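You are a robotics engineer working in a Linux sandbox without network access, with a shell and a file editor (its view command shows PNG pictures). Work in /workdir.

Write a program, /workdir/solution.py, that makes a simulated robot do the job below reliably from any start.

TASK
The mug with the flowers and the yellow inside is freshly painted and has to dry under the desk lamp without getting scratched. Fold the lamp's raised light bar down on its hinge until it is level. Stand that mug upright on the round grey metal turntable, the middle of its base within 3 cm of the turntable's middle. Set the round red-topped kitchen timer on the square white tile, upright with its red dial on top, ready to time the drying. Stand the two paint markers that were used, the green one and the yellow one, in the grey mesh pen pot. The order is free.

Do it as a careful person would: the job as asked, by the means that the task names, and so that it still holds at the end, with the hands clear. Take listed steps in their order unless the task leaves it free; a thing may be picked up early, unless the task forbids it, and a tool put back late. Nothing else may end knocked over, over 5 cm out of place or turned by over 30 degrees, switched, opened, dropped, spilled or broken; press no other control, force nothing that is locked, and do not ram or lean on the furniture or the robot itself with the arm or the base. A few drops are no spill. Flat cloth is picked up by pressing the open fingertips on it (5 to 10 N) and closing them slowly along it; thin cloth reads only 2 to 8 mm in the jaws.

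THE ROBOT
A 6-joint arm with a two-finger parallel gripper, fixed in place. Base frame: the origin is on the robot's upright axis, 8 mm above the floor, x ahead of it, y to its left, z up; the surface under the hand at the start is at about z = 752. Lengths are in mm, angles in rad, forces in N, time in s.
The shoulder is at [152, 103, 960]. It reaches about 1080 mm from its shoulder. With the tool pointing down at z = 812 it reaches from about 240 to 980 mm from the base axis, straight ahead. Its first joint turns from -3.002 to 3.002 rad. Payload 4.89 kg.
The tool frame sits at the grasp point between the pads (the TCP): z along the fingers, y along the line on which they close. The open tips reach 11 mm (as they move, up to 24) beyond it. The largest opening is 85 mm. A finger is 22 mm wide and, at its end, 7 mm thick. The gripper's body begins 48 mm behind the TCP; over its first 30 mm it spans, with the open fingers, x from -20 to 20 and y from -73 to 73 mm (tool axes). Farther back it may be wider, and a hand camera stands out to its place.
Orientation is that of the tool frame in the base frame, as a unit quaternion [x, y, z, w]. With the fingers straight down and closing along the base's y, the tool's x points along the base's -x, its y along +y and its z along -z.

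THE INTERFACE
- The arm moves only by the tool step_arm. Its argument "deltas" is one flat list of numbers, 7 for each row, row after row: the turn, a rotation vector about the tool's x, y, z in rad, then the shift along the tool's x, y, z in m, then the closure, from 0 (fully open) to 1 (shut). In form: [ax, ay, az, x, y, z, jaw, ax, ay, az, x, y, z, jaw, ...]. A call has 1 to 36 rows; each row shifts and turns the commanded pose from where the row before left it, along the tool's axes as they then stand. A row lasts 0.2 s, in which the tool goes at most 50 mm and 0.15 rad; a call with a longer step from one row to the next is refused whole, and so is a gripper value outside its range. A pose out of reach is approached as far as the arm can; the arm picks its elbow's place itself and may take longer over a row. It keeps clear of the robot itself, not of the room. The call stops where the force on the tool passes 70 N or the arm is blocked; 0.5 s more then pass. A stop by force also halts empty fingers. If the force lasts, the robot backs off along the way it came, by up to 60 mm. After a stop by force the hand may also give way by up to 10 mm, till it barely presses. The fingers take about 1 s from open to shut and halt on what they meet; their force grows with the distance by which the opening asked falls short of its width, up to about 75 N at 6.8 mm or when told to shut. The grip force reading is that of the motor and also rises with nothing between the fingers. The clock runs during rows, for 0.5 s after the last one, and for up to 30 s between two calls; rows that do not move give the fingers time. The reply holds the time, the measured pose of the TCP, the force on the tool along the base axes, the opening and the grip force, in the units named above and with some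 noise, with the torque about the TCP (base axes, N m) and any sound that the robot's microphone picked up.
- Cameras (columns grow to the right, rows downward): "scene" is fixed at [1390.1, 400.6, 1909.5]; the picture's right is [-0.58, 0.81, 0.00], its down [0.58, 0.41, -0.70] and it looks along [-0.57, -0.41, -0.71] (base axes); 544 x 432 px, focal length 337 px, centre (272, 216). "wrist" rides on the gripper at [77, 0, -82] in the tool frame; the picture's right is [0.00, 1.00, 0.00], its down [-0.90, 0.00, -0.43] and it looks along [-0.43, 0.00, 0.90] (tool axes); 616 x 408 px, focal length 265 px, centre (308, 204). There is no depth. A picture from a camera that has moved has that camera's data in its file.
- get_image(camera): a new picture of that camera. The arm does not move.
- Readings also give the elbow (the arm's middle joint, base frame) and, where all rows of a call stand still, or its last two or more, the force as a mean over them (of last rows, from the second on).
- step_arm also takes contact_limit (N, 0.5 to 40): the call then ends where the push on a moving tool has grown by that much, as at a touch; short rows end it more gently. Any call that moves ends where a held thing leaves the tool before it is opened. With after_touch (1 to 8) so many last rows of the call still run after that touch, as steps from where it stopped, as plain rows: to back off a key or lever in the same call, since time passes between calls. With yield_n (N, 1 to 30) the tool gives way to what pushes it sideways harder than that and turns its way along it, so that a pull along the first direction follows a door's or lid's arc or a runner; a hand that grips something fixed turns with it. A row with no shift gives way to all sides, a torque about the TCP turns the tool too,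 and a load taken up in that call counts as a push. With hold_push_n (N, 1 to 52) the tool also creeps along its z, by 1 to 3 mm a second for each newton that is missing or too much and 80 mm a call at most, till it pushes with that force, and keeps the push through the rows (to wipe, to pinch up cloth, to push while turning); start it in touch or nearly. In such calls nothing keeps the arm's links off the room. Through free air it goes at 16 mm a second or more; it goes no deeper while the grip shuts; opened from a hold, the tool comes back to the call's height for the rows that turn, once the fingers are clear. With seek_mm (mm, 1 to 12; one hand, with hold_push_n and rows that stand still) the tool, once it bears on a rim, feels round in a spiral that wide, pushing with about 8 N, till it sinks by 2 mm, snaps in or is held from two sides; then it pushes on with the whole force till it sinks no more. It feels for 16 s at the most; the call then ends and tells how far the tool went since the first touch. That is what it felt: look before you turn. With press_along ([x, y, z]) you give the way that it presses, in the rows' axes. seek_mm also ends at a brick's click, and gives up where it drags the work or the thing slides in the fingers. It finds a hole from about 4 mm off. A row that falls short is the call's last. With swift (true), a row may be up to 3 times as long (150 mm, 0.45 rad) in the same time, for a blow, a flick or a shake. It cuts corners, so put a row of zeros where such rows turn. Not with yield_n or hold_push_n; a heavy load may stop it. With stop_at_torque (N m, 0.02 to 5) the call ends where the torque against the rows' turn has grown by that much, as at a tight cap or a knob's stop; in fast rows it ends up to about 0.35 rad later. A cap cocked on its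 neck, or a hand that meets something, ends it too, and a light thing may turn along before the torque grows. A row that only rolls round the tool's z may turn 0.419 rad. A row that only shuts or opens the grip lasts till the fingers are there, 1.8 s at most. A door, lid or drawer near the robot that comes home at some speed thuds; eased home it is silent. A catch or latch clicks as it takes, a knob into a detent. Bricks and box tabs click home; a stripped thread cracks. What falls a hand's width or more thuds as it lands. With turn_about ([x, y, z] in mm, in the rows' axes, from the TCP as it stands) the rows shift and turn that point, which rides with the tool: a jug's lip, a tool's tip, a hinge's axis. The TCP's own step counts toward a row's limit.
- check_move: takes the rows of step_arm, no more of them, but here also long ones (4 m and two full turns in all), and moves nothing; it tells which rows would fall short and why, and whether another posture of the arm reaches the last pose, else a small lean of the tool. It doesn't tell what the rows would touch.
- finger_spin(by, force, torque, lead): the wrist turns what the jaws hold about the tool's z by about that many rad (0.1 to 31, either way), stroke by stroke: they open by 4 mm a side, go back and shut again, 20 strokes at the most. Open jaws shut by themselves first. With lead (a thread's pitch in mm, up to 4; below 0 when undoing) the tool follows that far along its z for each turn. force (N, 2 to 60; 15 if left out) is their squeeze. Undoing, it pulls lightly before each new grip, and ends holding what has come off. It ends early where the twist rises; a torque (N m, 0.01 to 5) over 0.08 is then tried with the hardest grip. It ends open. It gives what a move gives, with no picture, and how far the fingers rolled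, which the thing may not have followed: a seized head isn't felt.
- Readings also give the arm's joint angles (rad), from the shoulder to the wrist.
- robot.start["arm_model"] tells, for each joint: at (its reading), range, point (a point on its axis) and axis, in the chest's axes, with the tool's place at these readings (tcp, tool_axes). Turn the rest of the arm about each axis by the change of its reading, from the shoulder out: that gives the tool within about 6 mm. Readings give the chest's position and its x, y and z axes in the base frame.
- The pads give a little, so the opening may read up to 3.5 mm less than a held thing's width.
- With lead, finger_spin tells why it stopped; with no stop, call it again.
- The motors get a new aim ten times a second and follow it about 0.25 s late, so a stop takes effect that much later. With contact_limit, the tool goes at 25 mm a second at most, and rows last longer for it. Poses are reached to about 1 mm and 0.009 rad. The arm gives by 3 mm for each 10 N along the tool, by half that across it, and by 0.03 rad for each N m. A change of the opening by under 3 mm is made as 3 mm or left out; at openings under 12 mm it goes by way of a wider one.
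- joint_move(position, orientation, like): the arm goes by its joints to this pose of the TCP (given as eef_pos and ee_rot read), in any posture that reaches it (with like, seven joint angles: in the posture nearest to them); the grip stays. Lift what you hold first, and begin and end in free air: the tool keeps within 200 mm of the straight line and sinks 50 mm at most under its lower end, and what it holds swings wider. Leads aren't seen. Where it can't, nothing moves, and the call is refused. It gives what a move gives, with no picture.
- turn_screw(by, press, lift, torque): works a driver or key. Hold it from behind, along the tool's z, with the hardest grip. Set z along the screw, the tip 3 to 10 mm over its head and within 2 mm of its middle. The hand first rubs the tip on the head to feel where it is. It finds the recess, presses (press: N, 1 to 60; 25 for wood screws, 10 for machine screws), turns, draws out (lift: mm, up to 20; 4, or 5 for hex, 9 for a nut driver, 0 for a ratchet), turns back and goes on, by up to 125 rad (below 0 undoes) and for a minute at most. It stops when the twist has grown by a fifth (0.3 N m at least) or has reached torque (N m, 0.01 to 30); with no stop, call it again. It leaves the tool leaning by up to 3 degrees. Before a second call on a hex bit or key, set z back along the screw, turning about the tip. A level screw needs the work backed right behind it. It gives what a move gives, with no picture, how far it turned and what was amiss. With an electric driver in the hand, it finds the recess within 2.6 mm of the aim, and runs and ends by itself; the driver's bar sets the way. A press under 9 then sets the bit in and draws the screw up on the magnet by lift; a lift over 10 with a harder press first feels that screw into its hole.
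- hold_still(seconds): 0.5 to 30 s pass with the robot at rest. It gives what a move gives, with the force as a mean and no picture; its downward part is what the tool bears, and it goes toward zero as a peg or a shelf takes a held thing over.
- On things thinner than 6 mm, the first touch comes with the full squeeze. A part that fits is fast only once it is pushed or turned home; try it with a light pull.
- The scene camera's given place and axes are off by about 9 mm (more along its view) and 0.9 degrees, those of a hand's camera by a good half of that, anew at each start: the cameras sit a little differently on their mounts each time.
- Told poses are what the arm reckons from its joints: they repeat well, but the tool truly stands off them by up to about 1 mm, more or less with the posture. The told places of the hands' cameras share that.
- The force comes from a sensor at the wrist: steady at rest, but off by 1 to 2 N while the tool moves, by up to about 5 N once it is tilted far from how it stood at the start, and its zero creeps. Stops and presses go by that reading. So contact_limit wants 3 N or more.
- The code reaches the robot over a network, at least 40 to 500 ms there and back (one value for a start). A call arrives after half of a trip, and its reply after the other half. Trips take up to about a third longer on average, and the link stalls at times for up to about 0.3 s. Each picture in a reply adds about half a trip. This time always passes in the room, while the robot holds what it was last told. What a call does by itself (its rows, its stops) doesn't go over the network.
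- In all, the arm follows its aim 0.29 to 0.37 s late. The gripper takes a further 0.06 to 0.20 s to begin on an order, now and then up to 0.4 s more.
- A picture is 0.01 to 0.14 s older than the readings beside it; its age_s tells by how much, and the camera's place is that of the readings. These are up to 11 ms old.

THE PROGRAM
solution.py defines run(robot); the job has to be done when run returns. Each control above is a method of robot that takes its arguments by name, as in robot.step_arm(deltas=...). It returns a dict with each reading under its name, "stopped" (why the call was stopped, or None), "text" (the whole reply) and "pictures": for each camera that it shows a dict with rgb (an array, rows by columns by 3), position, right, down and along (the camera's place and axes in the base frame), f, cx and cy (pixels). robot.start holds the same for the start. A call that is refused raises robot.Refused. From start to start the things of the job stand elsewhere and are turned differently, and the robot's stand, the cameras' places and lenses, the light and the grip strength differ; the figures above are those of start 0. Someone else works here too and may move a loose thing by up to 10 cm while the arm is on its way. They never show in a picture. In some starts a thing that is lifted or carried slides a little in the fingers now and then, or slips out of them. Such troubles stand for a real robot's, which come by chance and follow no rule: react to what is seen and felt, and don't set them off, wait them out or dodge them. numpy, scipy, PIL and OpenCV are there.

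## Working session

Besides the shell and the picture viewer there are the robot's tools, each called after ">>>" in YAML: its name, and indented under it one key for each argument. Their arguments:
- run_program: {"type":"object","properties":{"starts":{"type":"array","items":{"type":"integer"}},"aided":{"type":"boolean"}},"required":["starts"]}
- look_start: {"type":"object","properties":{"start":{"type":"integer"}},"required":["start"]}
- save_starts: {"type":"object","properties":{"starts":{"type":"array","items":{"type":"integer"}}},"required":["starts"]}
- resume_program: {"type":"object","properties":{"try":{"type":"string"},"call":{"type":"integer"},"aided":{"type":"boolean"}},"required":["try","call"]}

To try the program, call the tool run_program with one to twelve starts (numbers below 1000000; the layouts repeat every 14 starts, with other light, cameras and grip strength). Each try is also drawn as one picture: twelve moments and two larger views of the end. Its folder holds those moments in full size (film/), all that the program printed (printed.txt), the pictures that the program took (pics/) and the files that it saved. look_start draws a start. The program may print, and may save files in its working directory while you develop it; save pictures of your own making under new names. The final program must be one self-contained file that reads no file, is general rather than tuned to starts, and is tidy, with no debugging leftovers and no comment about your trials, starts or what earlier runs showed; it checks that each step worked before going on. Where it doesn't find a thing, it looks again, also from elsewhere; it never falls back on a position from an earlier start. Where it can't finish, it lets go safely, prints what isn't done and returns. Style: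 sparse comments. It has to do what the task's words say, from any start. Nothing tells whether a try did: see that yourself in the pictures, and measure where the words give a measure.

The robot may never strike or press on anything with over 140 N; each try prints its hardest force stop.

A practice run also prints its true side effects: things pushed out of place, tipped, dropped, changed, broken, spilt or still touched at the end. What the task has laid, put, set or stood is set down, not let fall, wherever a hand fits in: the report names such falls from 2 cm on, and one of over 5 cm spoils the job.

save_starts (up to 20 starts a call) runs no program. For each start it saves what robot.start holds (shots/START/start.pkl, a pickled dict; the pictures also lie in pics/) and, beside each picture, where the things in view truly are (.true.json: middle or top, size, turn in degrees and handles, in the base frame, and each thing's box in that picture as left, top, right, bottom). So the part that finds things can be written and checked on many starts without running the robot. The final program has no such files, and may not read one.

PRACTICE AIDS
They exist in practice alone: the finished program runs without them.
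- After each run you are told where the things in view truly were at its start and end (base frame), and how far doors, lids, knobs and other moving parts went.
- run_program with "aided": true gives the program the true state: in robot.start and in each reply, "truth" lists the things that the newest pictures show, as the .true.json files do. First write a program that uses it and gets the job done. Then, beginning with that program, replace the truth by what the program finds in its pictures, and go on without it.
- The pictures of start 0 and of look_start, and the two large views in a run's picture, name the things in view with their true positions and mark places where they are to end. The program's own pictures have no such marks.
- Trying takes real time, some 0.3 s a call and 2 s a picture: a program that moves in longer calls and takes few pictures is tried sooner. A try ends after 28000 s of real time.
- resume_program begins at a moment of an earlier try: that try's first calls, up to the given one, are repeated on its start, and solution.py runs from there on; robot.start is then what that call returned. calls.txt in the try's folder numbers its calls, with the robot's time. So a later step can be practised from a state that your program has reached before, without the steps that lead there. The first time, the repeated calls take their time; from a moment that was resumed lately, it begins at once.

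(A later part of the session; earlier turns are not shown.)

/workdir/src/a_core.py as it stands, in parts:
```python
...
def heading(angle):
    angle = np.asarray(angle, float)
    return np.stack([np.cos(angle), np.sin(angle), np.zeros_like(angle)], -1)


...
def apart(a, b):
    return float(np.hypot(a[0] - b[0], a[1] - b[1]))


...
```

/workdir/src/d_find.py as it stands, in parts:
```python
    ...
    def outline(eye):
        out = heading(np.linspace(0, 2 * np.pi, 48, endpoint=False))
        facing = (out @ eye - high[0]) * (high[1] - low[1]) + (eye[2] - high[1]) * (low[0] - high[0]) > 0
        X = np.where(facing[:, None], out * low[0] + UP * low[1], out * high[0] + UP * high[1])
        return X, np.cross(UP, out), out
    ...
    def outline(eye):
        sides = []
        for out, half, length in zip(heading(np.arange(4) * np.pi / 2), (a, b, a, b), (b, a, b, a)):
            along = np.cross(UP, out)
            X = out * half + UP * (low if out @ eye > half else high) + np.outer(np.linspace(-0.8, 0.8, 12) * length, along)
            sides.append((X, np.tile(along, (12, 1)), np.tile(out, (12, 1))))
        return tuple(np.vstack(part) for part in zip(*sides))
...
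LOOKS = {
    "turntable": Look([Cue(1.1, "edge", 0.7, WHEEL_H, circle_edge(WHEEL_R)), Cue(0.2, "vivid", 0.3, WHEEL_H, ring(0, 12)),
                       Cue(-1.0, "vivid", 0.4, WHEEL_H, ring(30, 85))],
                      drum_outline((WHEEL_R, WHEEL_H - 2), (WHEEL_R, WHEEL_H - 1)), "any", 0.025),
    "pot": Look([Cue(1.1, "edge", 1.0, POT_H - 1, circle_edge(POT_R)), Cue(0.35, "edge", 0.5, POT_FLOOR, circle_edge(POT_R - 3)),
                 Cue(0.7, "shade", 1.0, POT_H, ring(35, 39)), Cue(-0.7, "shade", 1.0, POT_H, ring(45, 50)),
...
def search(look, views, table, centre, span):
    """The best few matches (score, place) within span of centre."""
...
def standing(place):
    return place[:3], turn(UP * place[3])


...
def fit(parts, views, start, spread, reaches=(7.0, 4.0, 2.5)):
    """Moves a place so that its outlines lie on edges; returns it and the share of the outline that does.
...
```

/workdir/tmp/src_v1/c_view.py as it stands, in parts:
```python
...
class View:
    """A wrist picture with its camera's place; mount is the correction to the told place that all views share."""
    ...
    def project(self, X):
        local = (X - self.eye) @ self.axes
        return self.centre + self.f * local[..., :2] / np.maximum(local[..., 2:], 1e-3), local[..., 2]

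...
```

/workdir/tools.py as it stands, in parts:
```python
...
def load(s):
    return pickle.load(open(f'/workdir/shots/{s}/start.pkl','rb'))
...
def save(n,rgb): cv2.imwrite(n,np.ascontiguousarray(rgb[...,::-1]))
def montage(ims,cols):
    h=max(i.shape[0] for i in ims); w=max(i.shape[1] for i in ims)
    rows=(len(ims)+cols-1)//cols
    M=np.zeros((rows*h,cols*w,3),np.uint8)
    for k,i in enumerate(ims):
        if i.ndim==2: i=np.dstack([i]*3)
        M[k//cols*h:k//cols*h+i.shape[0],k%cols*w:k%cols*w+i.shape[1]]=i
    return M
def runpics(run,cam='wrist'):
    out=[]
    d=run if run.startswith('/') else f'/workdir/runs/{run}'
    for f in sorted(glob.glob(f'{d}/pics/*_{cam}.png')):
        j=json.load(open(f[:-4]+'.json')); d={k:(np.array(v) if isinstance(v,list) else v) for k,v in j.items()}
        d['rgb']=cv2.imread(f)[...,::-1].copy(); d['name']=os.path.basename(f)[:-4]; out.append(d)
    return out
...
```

View /workdir/tmp/a.png

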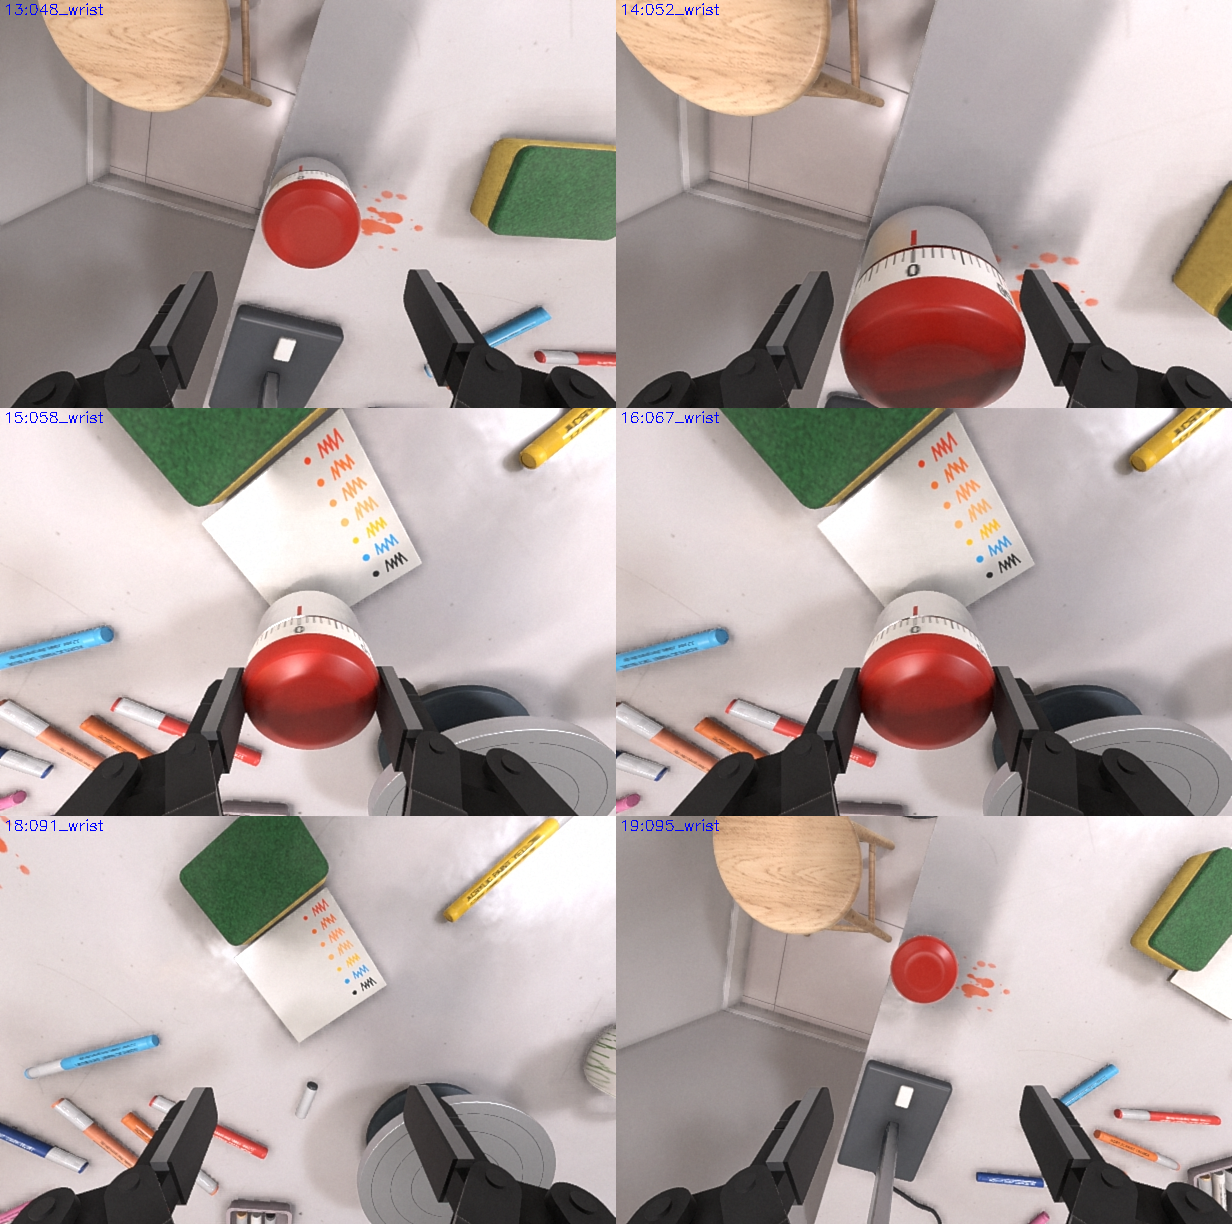

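```bash
cd /workdir && for d in runs/024_*; do echo -n "${d##*start}: "; grep -E "put touch" $d/log.txt | awk '{printf "%s/%s  ", $3,$4}'; grep -E "MOVED|TROUBLE" $d/log.txt | wc -l; done; grep -E "MOVED|TROUBLE" runs/024_*/log.txt | cut -c1-150; echo; sed -n 13,70p runs/024_start25/log.txt
```

```text
14: 7.1/61.1  2.4/6.5  -0.88/12.7  -1.03/12.7  0
15: 0.3/61.9  0.1/7.3  0.41/12.9  -0.21/12.9  0
16: -0.0/61.9  -0.2/6.5  0.44/12.9  -1.04/12.9  0
17: 0.2/62.0  0.2/7.2  -1.88/12.8  -1.76/12.8  0
18: -0.2/62.1  -0.2/7.3  -0.55/12.7  -1.22/12.7  0
19: 0.2/61.6  -0.1/8.0  -1.84/12.7  -2.25/12.7  2
20: 30.9/61.2  30.8/61.2  30.8/61.2  3.2/61.2  -0.2/6.8  -1.9/12.8  -1.73/12.8  2
21: 0.6/61.1  0.1/6.9  -1.01/12.9  -0.73/12.9  0
22: -0.2/61.6  0.0/7.2  1.9/13.0  1.17/13.0  0
23: 0.2/61.6  -0.1/7.2  0.94/12.8  0.08/12.8  0
24: 0.1/61.9  0.3/8.0  0.18/12.9  -0.78/12.9  0
25: 0.1/61.6  -0.1/8.0  0.96/12.8  1.02/12.8  1
runs/024_start19/log.txt:TROUBLE the yellow marker is not to be seen 358.5 23.6 [ 684.3  400.  1132.5]
runs/024_start19/log.txt:TROUBLE the yellow marker is not to be seen 525.6 45.2 [ 684.1  399.9 1132.6]
runs/024_start20/log.txt:TROUBLE the timer did not come to stand on the tile 117.3 61.2 [718.7  85.8 847.2]
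runs/024_start20/log.txt:  MOVED sponge [-3.46 94.41  0.    1.19] 0.98 0.8
runs/024_start25/log.txt:TROUBLE the tile does not stay where it is 156.3 61.6 [ 730.3  121.9 1091.5]

  review lamp [ 0.22  0.54  0.   -0.  ] 1.06 0.9
lamp [ 747.56 -335.13  749.36] [49.32 59.91]
  still_there tile 1.0 0.31
  review tile [ 0.23  0.21 -0.    0.  ] 1.04 1.0
  still_there timer 1.0 1.26
  review timer [ 1.1   0.62 -0.   -0.  ] 1.04 1.0
  move timer 0.0 85.0 [ 498.57 -126.16  779.6 ] [-14.2   0.    0. ] 49.48
  still_there timer 0.94 1.01
  review timer [ 0.45 -0.91 -0.   -0.  ] 1.02 0.88
  touch None
  still_there timer 0.0 0.0
  still_there timer 0.0 0.0
  review timer [ 44.85 -47.33  -0.     0.  ] 0.91 0.98
  move timer 0.0 85.0 [ 543.42 -173.49  779.6 ] [-17.71   0.     0.  ] 43.06
  still_there timer 0.71 0.75
  review timer [ 0.75  0.1  -0.    0.  ] 0.98 0.71
  touch None
  gripped timer 61.6 56.8 108.3
  move tile 0.48 85.0 [715.85 125.47 786.  ] [ 9.94 -0.21 -0.15] 30.3
  still_there tile 1.0 0.24
  review tile [-8.85 -6.65  0.   -0.  ] 0.84 0.65
  move tile 0.48 85.0 [707.   118.82 786.  ] [ 9.54 -0.21 -0.15] 34.0
  still_there tile 0.56 1.25
  review tile None 0.52 0.65
  still_there tile 0.51 3.3
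  review tile None 0.74 0.65
  still_there tile 0.67 8.93
  review tile [8.63 6.58 0.   0.  ] 1.0 1.0
  move tile 0.48 85.0 [715.63 125.4  786.  ] [ 9.94 -0.21 -0.15] 30.5
  still_there tile 1.0 0.56
  review tile [-7.76 -6.03 -0.   -0.  ] 0.8 0.65
  move tile 0.48 85.0 [707.86 119.38 786.  ] [ 9.57 -0.21 -0.15] 34.0
  still_there tile 0.55 4.17
  review tile [8.24 6.09 0.   0.  ] 0.75 0.92
  move tile 0.48 85.0 [716.11 125.46 786.  ] [ 9.94 -0.21 -0.15] 30.14
  still_there tile 1.0 0.17
  review tile [-8.63 -6.46 -0.   -0.  ] 0.82 0.64
  move tile 0.48 85.0 [707.48 119.01 786.  ] [ 9.55 -0.21 -0.15] 34.0
  still_there tile 0.55 4.4
  review tile None 0.57 0.64
  still_there tile 0.59 3.56
  review tile None 0.73 0.64
  still_there tile 0.6 7.49
  review tile [8.05 6.56 0.   0.  ] 1.01 1.0
TROUBLE the tile does not stay where it is 156.3 61.6 [ 730.3  121.9 1091.5]
  still_there tile 1.0 0.41
  review tile [ 0.35 -0.2  -0.   -0.  ] 1.04 1.0
  still_there timer 1.0 0.98
  review timer [-0.94 -0.28  0.   -0.  ] 1.02 1.0
  move timer 0.0 85.0 [ 543.38 -173.17  779.6 ] [-17.68   0.     0.  ] 42.83
  still_there timer 0.77 1.03
  review timer [ 1.03 -0.21 -0.    0.  ] 0.98 0.73
  touch None
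  still_there timer 1.0 2.03
  gripped timer 61.6 56.1 195.5
  move tile 0.48 85.0 [716.31 126.36 785.5 ] [ 9.93 -0.11 -0.02] 30.36
  still_there tile 1.0 0.45
  review tile [0.47 0.06 0.   0.  ] 0.85 1.0
```

```bash
cd /workdir && sed -n '/gripped yellow/,$p' runs/024_start19/log.txt | head -70
```

```text
  gripped yellow marker 12.7 47.3 251.1
  move pot 1.0 24.0 [356.62 121.26 880.15] [-4.87 -1.27 53.88] 6.6
  still_there pot 0.93 0.39
  review pot None 0.72 0.95
  put touch -2.25 12.7 [1.4, -2.0, -2.7]
  still_there pot 0.62 0.3
  review pot [ 0.2  -0.07  0.    0.  ] 0.94 0.62
green marker in pot 0.72 [ -4. -20.   4.] [-0.13  0.    0.99]
yellow marker in pot 0.33 [24. 20.  4.] [-0.39  0.04  0.92]
  still_there pot 0.83 0.81
  review pot [ 0.55  0.67 -0.   -0.  ] 0.96 0.85
survey yellow marker None 0.35
survey yellow marker None 0.47
TROUBLE the yellow marker is not to be seen 358.5 23.6 [ 684.3  400.  1132.5]
  still_there lamp 0.9 0.43
  review lamp [-0.21 -0.28 -0.5  -0.  ] 1.04 0.9
lamp [ 699.4  -351.43  753.58] [47.46 59.83]
  bar 0.88 [ -0.57   0.86 -16.6 ]
  clamp 10.8 [4.8, 0.0, 1.6]
  arc 10.8 [5.1, 1.8, 2.2]
  end None [9.3, 2.9, 5.9]
  still_there lamp 0.9 0.93
  review lamp [ 0.04  0.9  -0.16 -0.  ] 1.05 0.9
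lamp [ 699.64 -350.37  753.39] [47.27 -0.13]
  still_there timer 1.0 0.21
  review timer [ 0.19 -0.07 -0.   -0.  ] 1.01 1.0
  still_there tile 1.0 0.17
  review tile None 0.47 1.0
stands_on timer 1.11
  still_there mug 1.0 0.2
  review mug [-0.15 -0.13  0.    0.  ] 0.97 0.98
  still_there turntable 0.94 0.26
  review turntable None 0.31 0.98
stands_on mug 4.1
  still_there pot 0.88 0.26
  review pot [ 0.15  0.43 -0.   -0.  ] 0.97 0.92
green marker in pot 0.72 [ -4. -20.   4.] [-0.13 -0.04  0.99]
yellow marker in pot 0.31 [12. 20.  4.] [-0.17  0.04  0.98]
  still_there pot 0.77 0.25
  review pot [ 0.14 -0.5   0.    0.  ] 0.96 0.88
green marker in pot 0.72 [ -4. -24.   4.] [-0.13  0.04  0.99]
yellow marker in pot 0.33 [20. 12.  4.] [-0.28  0.16  0.95]
  still_there pot 0.96 0.29
  review pot [-0.04  0.25  0.    0.  ] 0.95 0.96
survey yellow marker None 0.33
survey yellow marker None 0.46
TROUBLE the yellow marker is not to be seen 525.6 45.2 [ 684.1  399.9 1132.6]
  still_there lamp 0.9 0.09
  review lamp [-0.05 -0.02  0.03  0.  ] 1.05 0.9
lamp [ 699.5  -350.13  753.47] [47.27 -0.14]
```

```bash
cd /workdir && python3 -c "
from tools import *
P=runpics('024_start19'); print([(i,p['name'][:3]) for i,p in enumerate(P)])
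P2=runpics('024_start25'); print([(i,p['name'][:3]) for i,p in enumerate(P2)][:24])
ims=[P[i]['rgb'] for i in (37,38,39,40)]+[P2[i]['rgb'] for i in (17,18)]
save('tmp/a.png',montage(ims,2))"
```

```text
[(0, '000'), (1, '003'), (2, '007'), (3, '010'), (4, '014'), (5, '018'), (6, '022'), (7, '025'), (8, '029'), (9, '033'), (10, '037'), (11, '040'), (12, '044'), (13, '048'), (14, '052'), (15, '059'), (16, '064'), (17, '070'), (18, '074'), (19, '077'), (20, '082'), (21, '086'), (22, '092'), (23, '097'), (24, '103'), (25, '106'), (26, '109'), (27, '114'), (28, '119'), (29, '125'), (30, '134'), (31, '138'), (32, '141'), (33, '144'), (34, '148'), (35, '152'), (36, '157'), (37, '162'), (38, '172'), (39, '175'), (40, '178'), (41, '182'), (42, '185'), (43, '188'), (44, '191'), (45, '195'), (46, '198'), (47, '201'), (48, '204'), (49, '208'), (50, '211'), (51, '214'), (52, '217'), (53, '221'), (54, '224'), (55, '227'), (56, '232'), (57, '235'), (58, '238'), (59, '242'), (60, '254'), (61, '257'), (62, '260'), (63, '263'), (64, '266'), (65, '270'), (66, '273'), (67, '276'), (68, '279'), (69, '282'), (70, '286'), (71, '289'), (72, '292'), (73, '295'), (74, '298'), (75, '301'), (76, '305'), (77, '308'), (78, '311'), (79, '314'), (80, '317'), (81, '321'), (82, '324'), (83, '327'), (84, '330'), (85, '333'), (86, '339'), (87, '342'), (88, '345')]
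[(0, '000'), (1, '003'), (2, '007'), (3, '010'), (4, '014'), (5, '018'), (6, '022'), (7, '025'), (8, '029'), (9, '033'), (10, '037'), (11, '040'), (12, '044'), (13, '048'), (14, '052'), (15, '057'), (16, '061'), (17, '070'), (18, '074'), (19, '078'), (20, '081'), (21, '085'), (22, '089'), (23, '092')]
```

View /workdir/tmp/a.png

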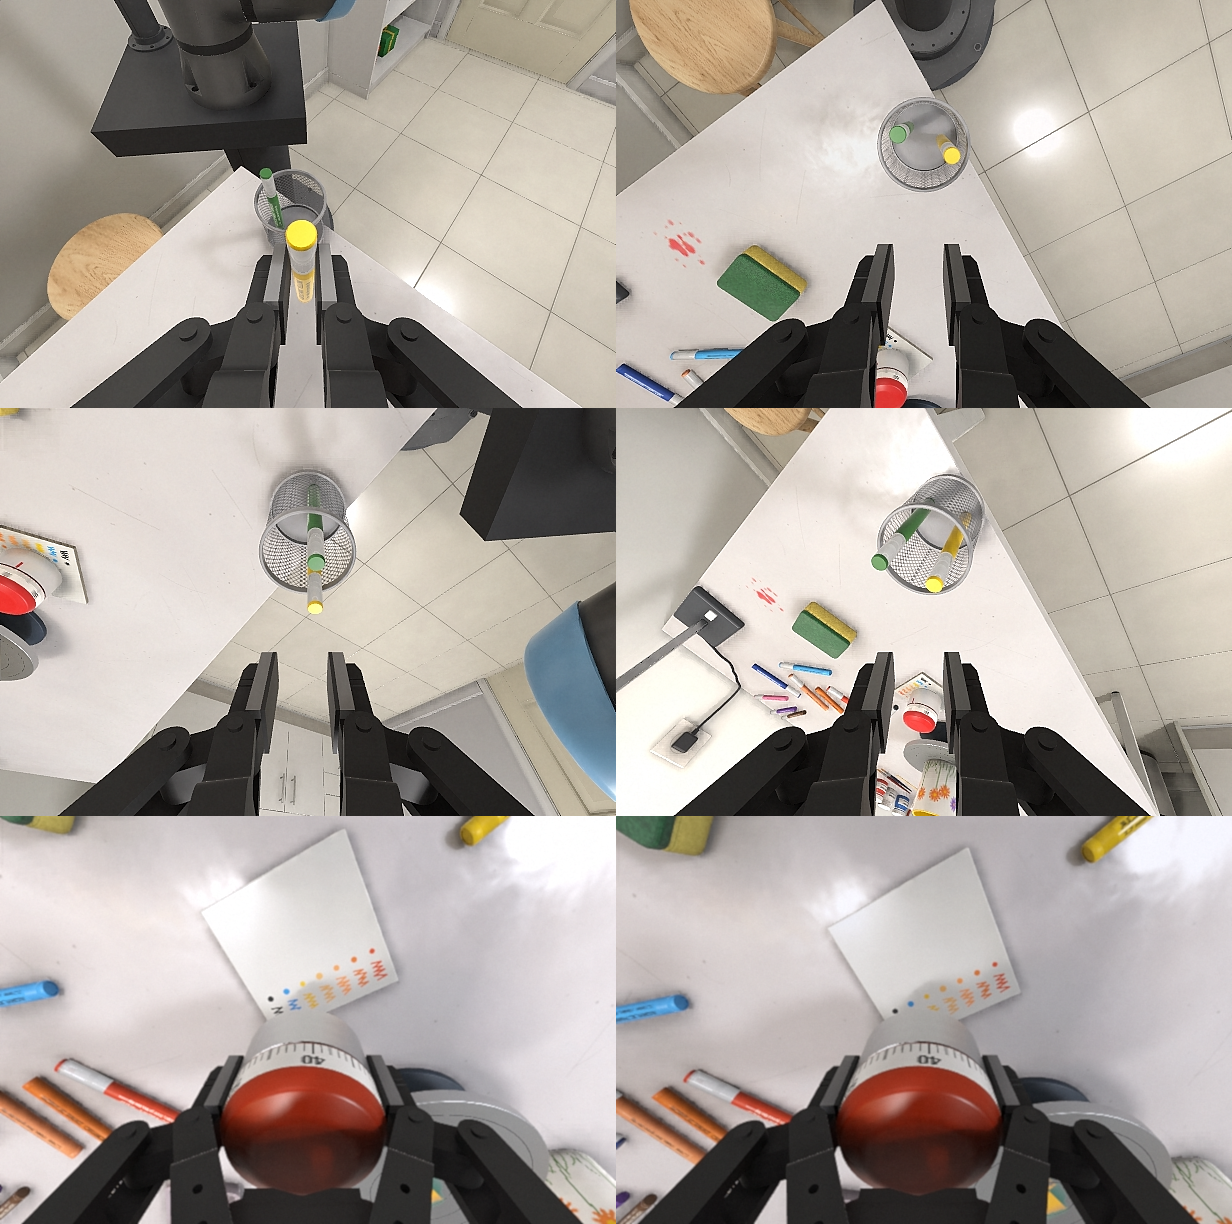

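```bash
cd /workdir && grep -hE "review (timer|mug|green marker|yellow marker|pot|tile|turntable|lamp) \[" runs/024_*/log.txt | python3 -c "
import sys,re
for l in sys.stdin:
    v=[float(x) for x in re.search(r'\[(.*)\]',l).group(1).split()]
    if (v[0]**2+v[1]**2)**.5>12: print(l.strip())
"
cat > t13.py <<'E'
from dev import *
import pickle, collections
rng=np.random.default_rng(0)
T=collections.defaultdict(list); F=collections.defaultdict(list)
for f in sorted(glob.glob('data/r*/glance*.pkl')):
    tag,pic,mount,pose,hidden,place=pickle.load(open(f,'rb'))
    v=View(pic,mount,pose,hidden)
    def ev(pl):
        p,s=fit(LOOKS[tag].parts,[v],pl,(3,3,0.03,1e-4),(5.0,2.5)); return s,apart(p,pl)
    T[tag].append(ev(place))
    for _ in range(12):
        d=heading(rng.uniform(0,6.28))*rng.uniform(15,100)
        F[tag].append(ev(place+np.r_[d,0]))
for k in T:
    t=np.array(T[k]); f=np.array(F[k])
    print(k,'true shares',np.sort(t[:,0]).round(2),'apart max',t[:,1].max().round(1))
    for s,a in ((0.6,5),(0.5,8),(0.4,9)):
        print('   ',s,a,'true pass',((t[:,0]>s)&(t[:,1]<a)).mean().round(2),'false pass',((f[:,0]>s)&(f[:,1]<a)).mean().round(3))
E
OMP_NUM_THREADS=1 python3 t13.py
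```

```text
review timer [ 44.85 -47.33  -0.     0.  ] 0.91 0.98
timer true shares [0.   0.76 0.78 0.83 0.83 0.84 0.86 0.88 0.88 0.91 0.95 1.   1.   1.  ] apart max 2.3
    0.6 5 true pass 0.93 false pass 0.0
    0.5 8 true pass 0.93 false pass 0.0
    0.4 9 true pass 0.93 false pass 0.0
tile true shares [0.88 1.   1.   1.   1.   1.   1.   1.   1.   1.   1.   1.  ] apart max 3.6
    0.6 5 true pass 1.0 false pass 0.0
    0.5 8 true pass 1.0 false pass 0.007
    0.4 9 true pass 1.0 false pass 0.014
mug true shares [0.38 0.5  0.52 0.68 0.68 0.81 0.85 0.86 0.9  0.92 0.92 1.  ] apart max 3.1
    0.6 5 true pass 0.75 false pass 0.0
    0.5 8 true pass 0.83 false pass 0.0
    0.4 9 true pass 0.92 false pass 0.0
turntable true shares [0.68 0.81 0.86 0.91 0.91 0.91 0.92 0.93 0.96 0.96 1.   1.  ] apart max 1.3
    0.6 5 true pass 1.0 false pass 0.0
    0.5 8 true pass 1.0 false pass 0.0
    0.4 9 true pass 1.0 false pass 0.0
green marker true shares [0.   0.59 0.62 0.7  0.7  0.78 0.84 0.84 0.86 0.89 0.89 0.89] apart max 9.2
    0.6 5 true pass 0.5 false pass 0.0
    0.5 8 true pass 0.83 false pass 0.007
    0.4 9 true pass 0.83 false pass 0.007
yellow marker true shares [0.86 0.89 0.89 0.89 0.89 0.89 0.92 0.92 0.95 0.95 0.95 0.95] apart max 7.0
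    0.6 5 true pass 0.75 false pass 0.021
    0.5 8 true pass 1.0 false pass 0.049
    0.4 9 true pass 1.0 false pass 0.062
```

```bash
cd /workdir && cat > t14.py <<'E'
from dev import *
import pickle
ims=[]
for f in sorted(glob.glob('data/r*/glance*.pkl')):
    tag,pic,mount,pose,hidden,place=pickle.load(open(f,'rb'))
    v=View(pic,mount,pose,hidden)
    p,s=fit(LOOKS[tag].parts,[v],place,(3,3,0.03,1e-4),(5.0,2.5))
    if tag!='timer' and (s<0.53 or apart(p,place)>7.5):
        im=v.rgb.copy(); o,A=standing(place); X=LOOKS[tag].outline((v.eye-o)@A)[0]
        for q in v.project(o+X@A.T)[0]: cv2.circle(im,tuple(int(round(x)) for x in q),1,(255,0,255),-1)
        cv2.putText(im,f'{f[5:13]} {s:.2f} {apart(p,place):.1f}',(3,14),0,0.5,(0,0,255),1); ims.append(im)
save('tmp/a.png',montage(ims,2))
E
OMP_NUM_THREADS=1 python3 t14.py
```

```text
(no output)
```

View /workdir/tmp/a.png

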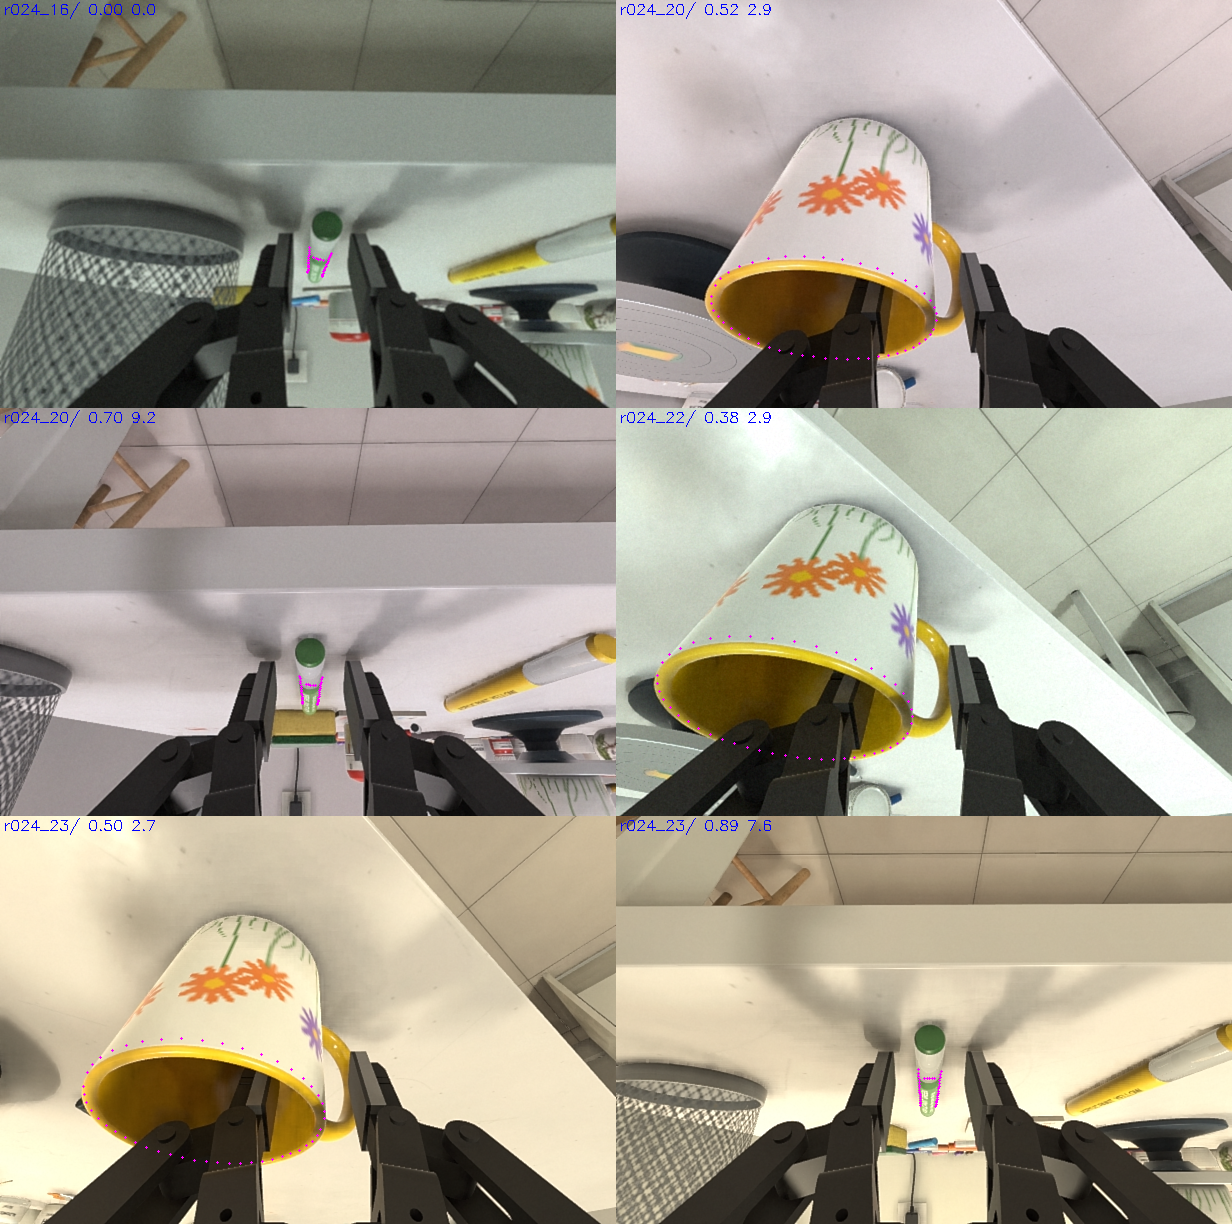

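```bash
cd /workdir && sed -i 's/(3,3,0.03,1e-4)/eval(sys.argv[1])/' t13.py && for s in "(3,3,1.5,0.01)" "(1.5,1.5,1.5,0.01)"; do echo $s; OMP_NUM_THREADS=1 python3 t13.py "$s"; done
```

```text
(3,3,1.5,0.01)
timer true shares [0.   0.9  0.91 0.94 0.95 0.95 1.   1.   1.   1.   1.   1.   1.   1.  ] apart max 2.4
    0.6 5 true pass 0.93 false pass 0.0
    0.5 8 true pass 0.93 false pass 0.0
    0.4 9 true pass 0.93 false pass 0.0
tile true shares [1. 1. 1. 1. 1. 1. 1. 1. 1. 1. 1. 1.] apart max 3.4
    0.6 5 true pass 1.0 false pass 0.0
    0.5 8 true pass 1.0 false pass 0.014
    0.4 9 true pass 1.0 false pass 0.035
mug true shares [0.83 0.86 0.87 0.89 0.9  0.92 0.92 0.92 0.92 0.92 0.92 1.  ] apart max 2.0
    0.6 5 true pass 1.0 false pass 0.0
    0.5 8 true pass 1.0 false pass 0.0
    0.4 9 true pass 1.0 false pass 0.0
turntable true shares [0.95 0.96 0.96 0.96 0.96 0.96 1.   1.   1.   1.   1.   1.  ] apart max 1.3
    0.6 5 true pass 1.0 false pass 0.0
    0.5 8 true pass 1.0 false pass 0.014
    0.4 9 true pass 1.0 false pass 0.014
green marker true shares [0.   0.59 0.65 0.73 0.73 0.76 0.84 0.84 0.86 0.89 0.89 0.89] apart max 3.7
    0.6 5 true pass 0.83 false pass 0.0
    0.5 8 true pass 0.92 false pass 0.007
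    0.4 9 true pass 0.92 false pass 0.014
yellow marker true shares [0.89 0.89 0.89 0.89 0.89 0.89 0.89 0.89 0.92 0.95 0.95 0.95] apart max 3.0
    0.6 5 true pass 1.0 false pass 0.014
    0.5 8 true pass 1.0 false pass 0.049
    0.4 9 true pass 1.0 false pass 0.056
(1.5,1.5,1.5,0.01)
timer true shares [0.   0.9  0.91 0.94 0.95 0.95 1.   1.   1.   1.   1.   1.   1.   1.  ] apart max 2.4
    0.6 5 true pass 0.93 false pass 0.0
    0.5 8 true pass 0.93 false pass 0.0
    0.4 9 true pass 0.93 false pass 0.0
tile true shares [1. 1. 1. 1. 1. 1. 1. 1. 1. 1. 1. 1.] apart max 3.4
    0.6 5 true pass 1.0 false pass 0.0
    0.5 8 true pass 1.0 false pass 0.014
    0.4 9 true pass 1.0 false pass 0.035
mug true shares [0.83 0.86 0.87 0.89 0.9  0.92 0.92 0.92 0.92 0.92 0.92 1.  ] apart max 1.9
    0.6 5 true pass 1.0 false pass 0.0
    0.5 8 true pass 1.0 false pass 0.0
    0.4 9 true pass 1.0 false pass 0.0
turntable true shares [0.95 0.95 0.96 0.96 0.96 0.96 0.96 0.96 1.   1.   1.   1.  ] apart max 1.3
    0.6 5 true pass 1.0 false pass 0.0
    0.5 8 true pass 1.0 false pass 0.007
    0.4 9 true pass 1.0 false pass 0.014
green marker true shares [0.   0.54 0.68 0.7  0.73 0.76 0.84 0.84 0.86 0.89 0.89 0.89] apart max 1.7
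    0.6 5 true pass 0.83 false pass 0.0
    0.5 8 true pass 0.92 false pass 0.014
    0.4 9 true pass 0.92 false pass 0.028
yellow marker true shares [0.89 0.89 0.89 0.89 0.89 0.89 0.89 0.92 0.92 0.92 0.95 0.95] apart max 1.4
    0.6 5 true pass 1.0 false pass 0.014
    0.5 8 true pass 1.0 false pass 0.056
    0.4 9 true pass 1.0 false pass 0.069
```

```bash
cd /workdir && cat t12.py t9.py
```

```text
from t9 import *
import sys
class Sim(FakeRobot):
    class Refused(Exception): pass
    def check_move(s,deltas): return {'text':'ok'}
def setup(s):
    zt,t=tr(s); r=Sim(s); job=Job(r); arm,d=job.arm,job.desk; d.table=zt; d.places=dict(t); d.bar=np.radians(60)
    L=t['lamp']; d.places['sponge']=np.r_[L[:3]+turn(UP*(L[3]-0.777))@[-93.5,295,0],L[3]+0.27]
    log=[]
    def go(*poses,speed=0):
        log.append([np.round(p-UP*zt).astype(int).tolist() for p,_ in poses])
        arm.reading=dict(arm.reading,eef_pos=poses[-1][0],ee_rot=Rotation.from_matrix(poses[-1][1]).as_quat()); arm.aim=arm.pose
    def grip(w): arm.asked=w; arm.reading=dict(arm.reading,grip_width=w)
    arm.go=go; arm.grip=grip
    return job,arm,d,log
def plan(s,jitter=None,verbose=True):
    job,arm,d,log=setup(s)
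    if jitter: jitter(d)
    out=[]
    for name,grasps,body,sup,moves,w in (
        ('timer',timer_grasps,drum_spheres(TIMER_R,TIMER_H),'tile',lambda h,p:stand_moves(h,p[:3]+UP*TILE_H,-50),62),
        ('mug',mug_grasps,np.vstack([drum_spheres(MUG_R, MUG_H), beads([62, 0, 35], [62, 0, 68], 22)]),'turntable',lambda h,p:stand_moves(h,p[:3]+UP*WHEEL_H,40),8),
        *[(n,marker_grasps,beads([PEN_TOP + PEN_R, 0, PEN_R], [PEN_FOOT - PEN_R, 0, PEN_R], PEN_R),'pot',pot_moves,12.7) for n in MARKERS]):
        t0=time.time(); txt=f'{s} {name[:6]:6s}'
        try:
            for n in (sup,name):
                target=d.places[n][:3]+UP*LOOKS[n].cues[0].height
                arm.travel(arm.viewpoint(target,{"turntable":290}.get(n,240),d.obstacles()),d.obstacles())
            place=d.places[name]; O=d.obstacles('table',*([] if name=='mug' else [name]))
            m=arm.begin(arm.ranked(grasps(place),O,{"mug":6,"timer":25}.get(name,12)),d.obstacles())
            txt+=f' pick cost {m.cost:.1f} w{m.width} turn {np.degrees(split_turn(*m.pose)).round()} room {arm.clearances([m.ready,m.pose],O,arm.hand(m.width)).min():.1f}'
            arm.go(m.pose); arm.grip(w); p,R=arm.pose; hold=Hold(name,w,m,(p,R),place); del d.places[name]
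            arm.load=np.c_[(body[:, :3] @ turn(UP * place[3]).T + place[:3] - p) @ R, body[:, 3]]; arm.go(m.leave)
            O=d.obstacles('table',*([] if sup=='pot' else [sup]))
            m=arm.begin(arm.ranked(moves(hold,d.places[sup]),O,8 if sup=='pot' else 25),d.obstacles())
            txt+=f' | put cost {m.cost:.1f} turn {np.degrees(split_turn(*m.pose)).round()} room {arm.clearances([m.ready,m.above,m.pose],O,arm.hand(m.width)).min():.1f} way {log[-2]+log[-1]}'
            arm.go(m.pose); arm.load=np.zeros((0,4)); arm.grip(m.width); 
            p,Q=arm.pose[0],arm.pose[1]@hold.grasp[1].T; o,A=p+Q@(place[:3]-hold.grasp[0]),Q@turn(UP*place[3])
            if sup=='pot': d.potted[name]=Rod(*(o+A@[x,0,PEN_R] for x in (PEN_TOP,PEN_FOOT)),PEN_R+2)
            else: d.places[name]=np.r_[o,bearing(A[:,0])]
            arm.go(m.leave)
        except Trouble as e:
            txt+=' FAIL '+str(e); arm.load=np.zeros((0,4)); arm.go((np.array([500,0,1200.]),TOOL_DOWN))
        out.append(txt)
        if verbose or 'FAIL' in txt: print(txt,f'{time.time()-t0:.1f}s',flush=True)
    return out
if __name__=='__main__':
    for s in (map(int,sys.argv[1:]) if sys.argv[1:] else range(14)): plan(s)
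from dev import *
class FakeRobot:
    def __init__(s,n): s.start=load(n)
def tr(s):
    T=truth(s); t={}
    c=lambda n: np.array(T[n].get('centre',T[n].get('top')),float)
    zt=T['test tile']['foot_top_z'][0]
    h=np.radians(T['daisy mug']['yaw']+180)
    t['mug']=np.r_[at_height(c('daisy mug')-21*heading(h),zt),wrap(h)]
    t['turntable']=np.r_[at_height(c('middle of the banding wheel'),zt),0]
    t['timer']=np.r_[at_height(c('kitchen timer'),zt),0]
    t['pot']=np.r_[at_height(c('pen pot'),zt),0]
    t['tile']=np.r_[at_height(c('test tile'),zt),np.radians(T['test tile']['yaw'])]
    for k,n in (('green marker','new green paint marker'),('yellow marker','yellow paint marker')): t[k]=np.r_[at_height(c(n),zt),np.radians(T[n]['yaw']+90)]
    L=T['light bar of the lamp']; t['lamp']=np.r_[at_height(L['pivot'],zt),bearing(c('middle of the banding wheel')-np.array(L['pivot']))-np.radians(28.5)]
    return zt,t
if __name__=='__main__':
  for s in range(14):
    zt,t=tr(s); arm=Arm(FakeRobot(s)); d=Desk(FakeRobot(s),arm); d.table=zt; d.places=t
    place=t['mug']; print(s,'r',round(np.hypot(*place[:2])),'handle-rad',round(np.degrees(wrap(place[3]-bearing(place)))),'to wheel',round(apart(place,t['turntable'])))
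    for side in (1,-1):
      for off in (0.6,0.75):
        row=[]
        out=place[3]+side*off; yaw=out-side*np.pi/2
        for tilt in (0.4,0.55,0.7):
          for depth in (30,38,45):
            R=tool_frame(yaw,tilt)
            pinch = place[:3] + heading(out) * (MUG_R - MUG_WALL / 2) + UP * (MUG_H - depth)
            pinch += heading(yaw) * (depth*0.55 * np.sin(tilt) - 11 * np.cos(tilt))
            m=from_above(0,32.,(pinch - R @ corner(MUG_WALL), R),70)
            row.append(arm.clearances([m.ready,m.pose,m.leave],d.obstacles('table'),arm.hand(m.width)).min())
        print('   side',side,'off',off,'swing',round(wrap(yaw-bearing(place)),2),np.round(row,0))
```

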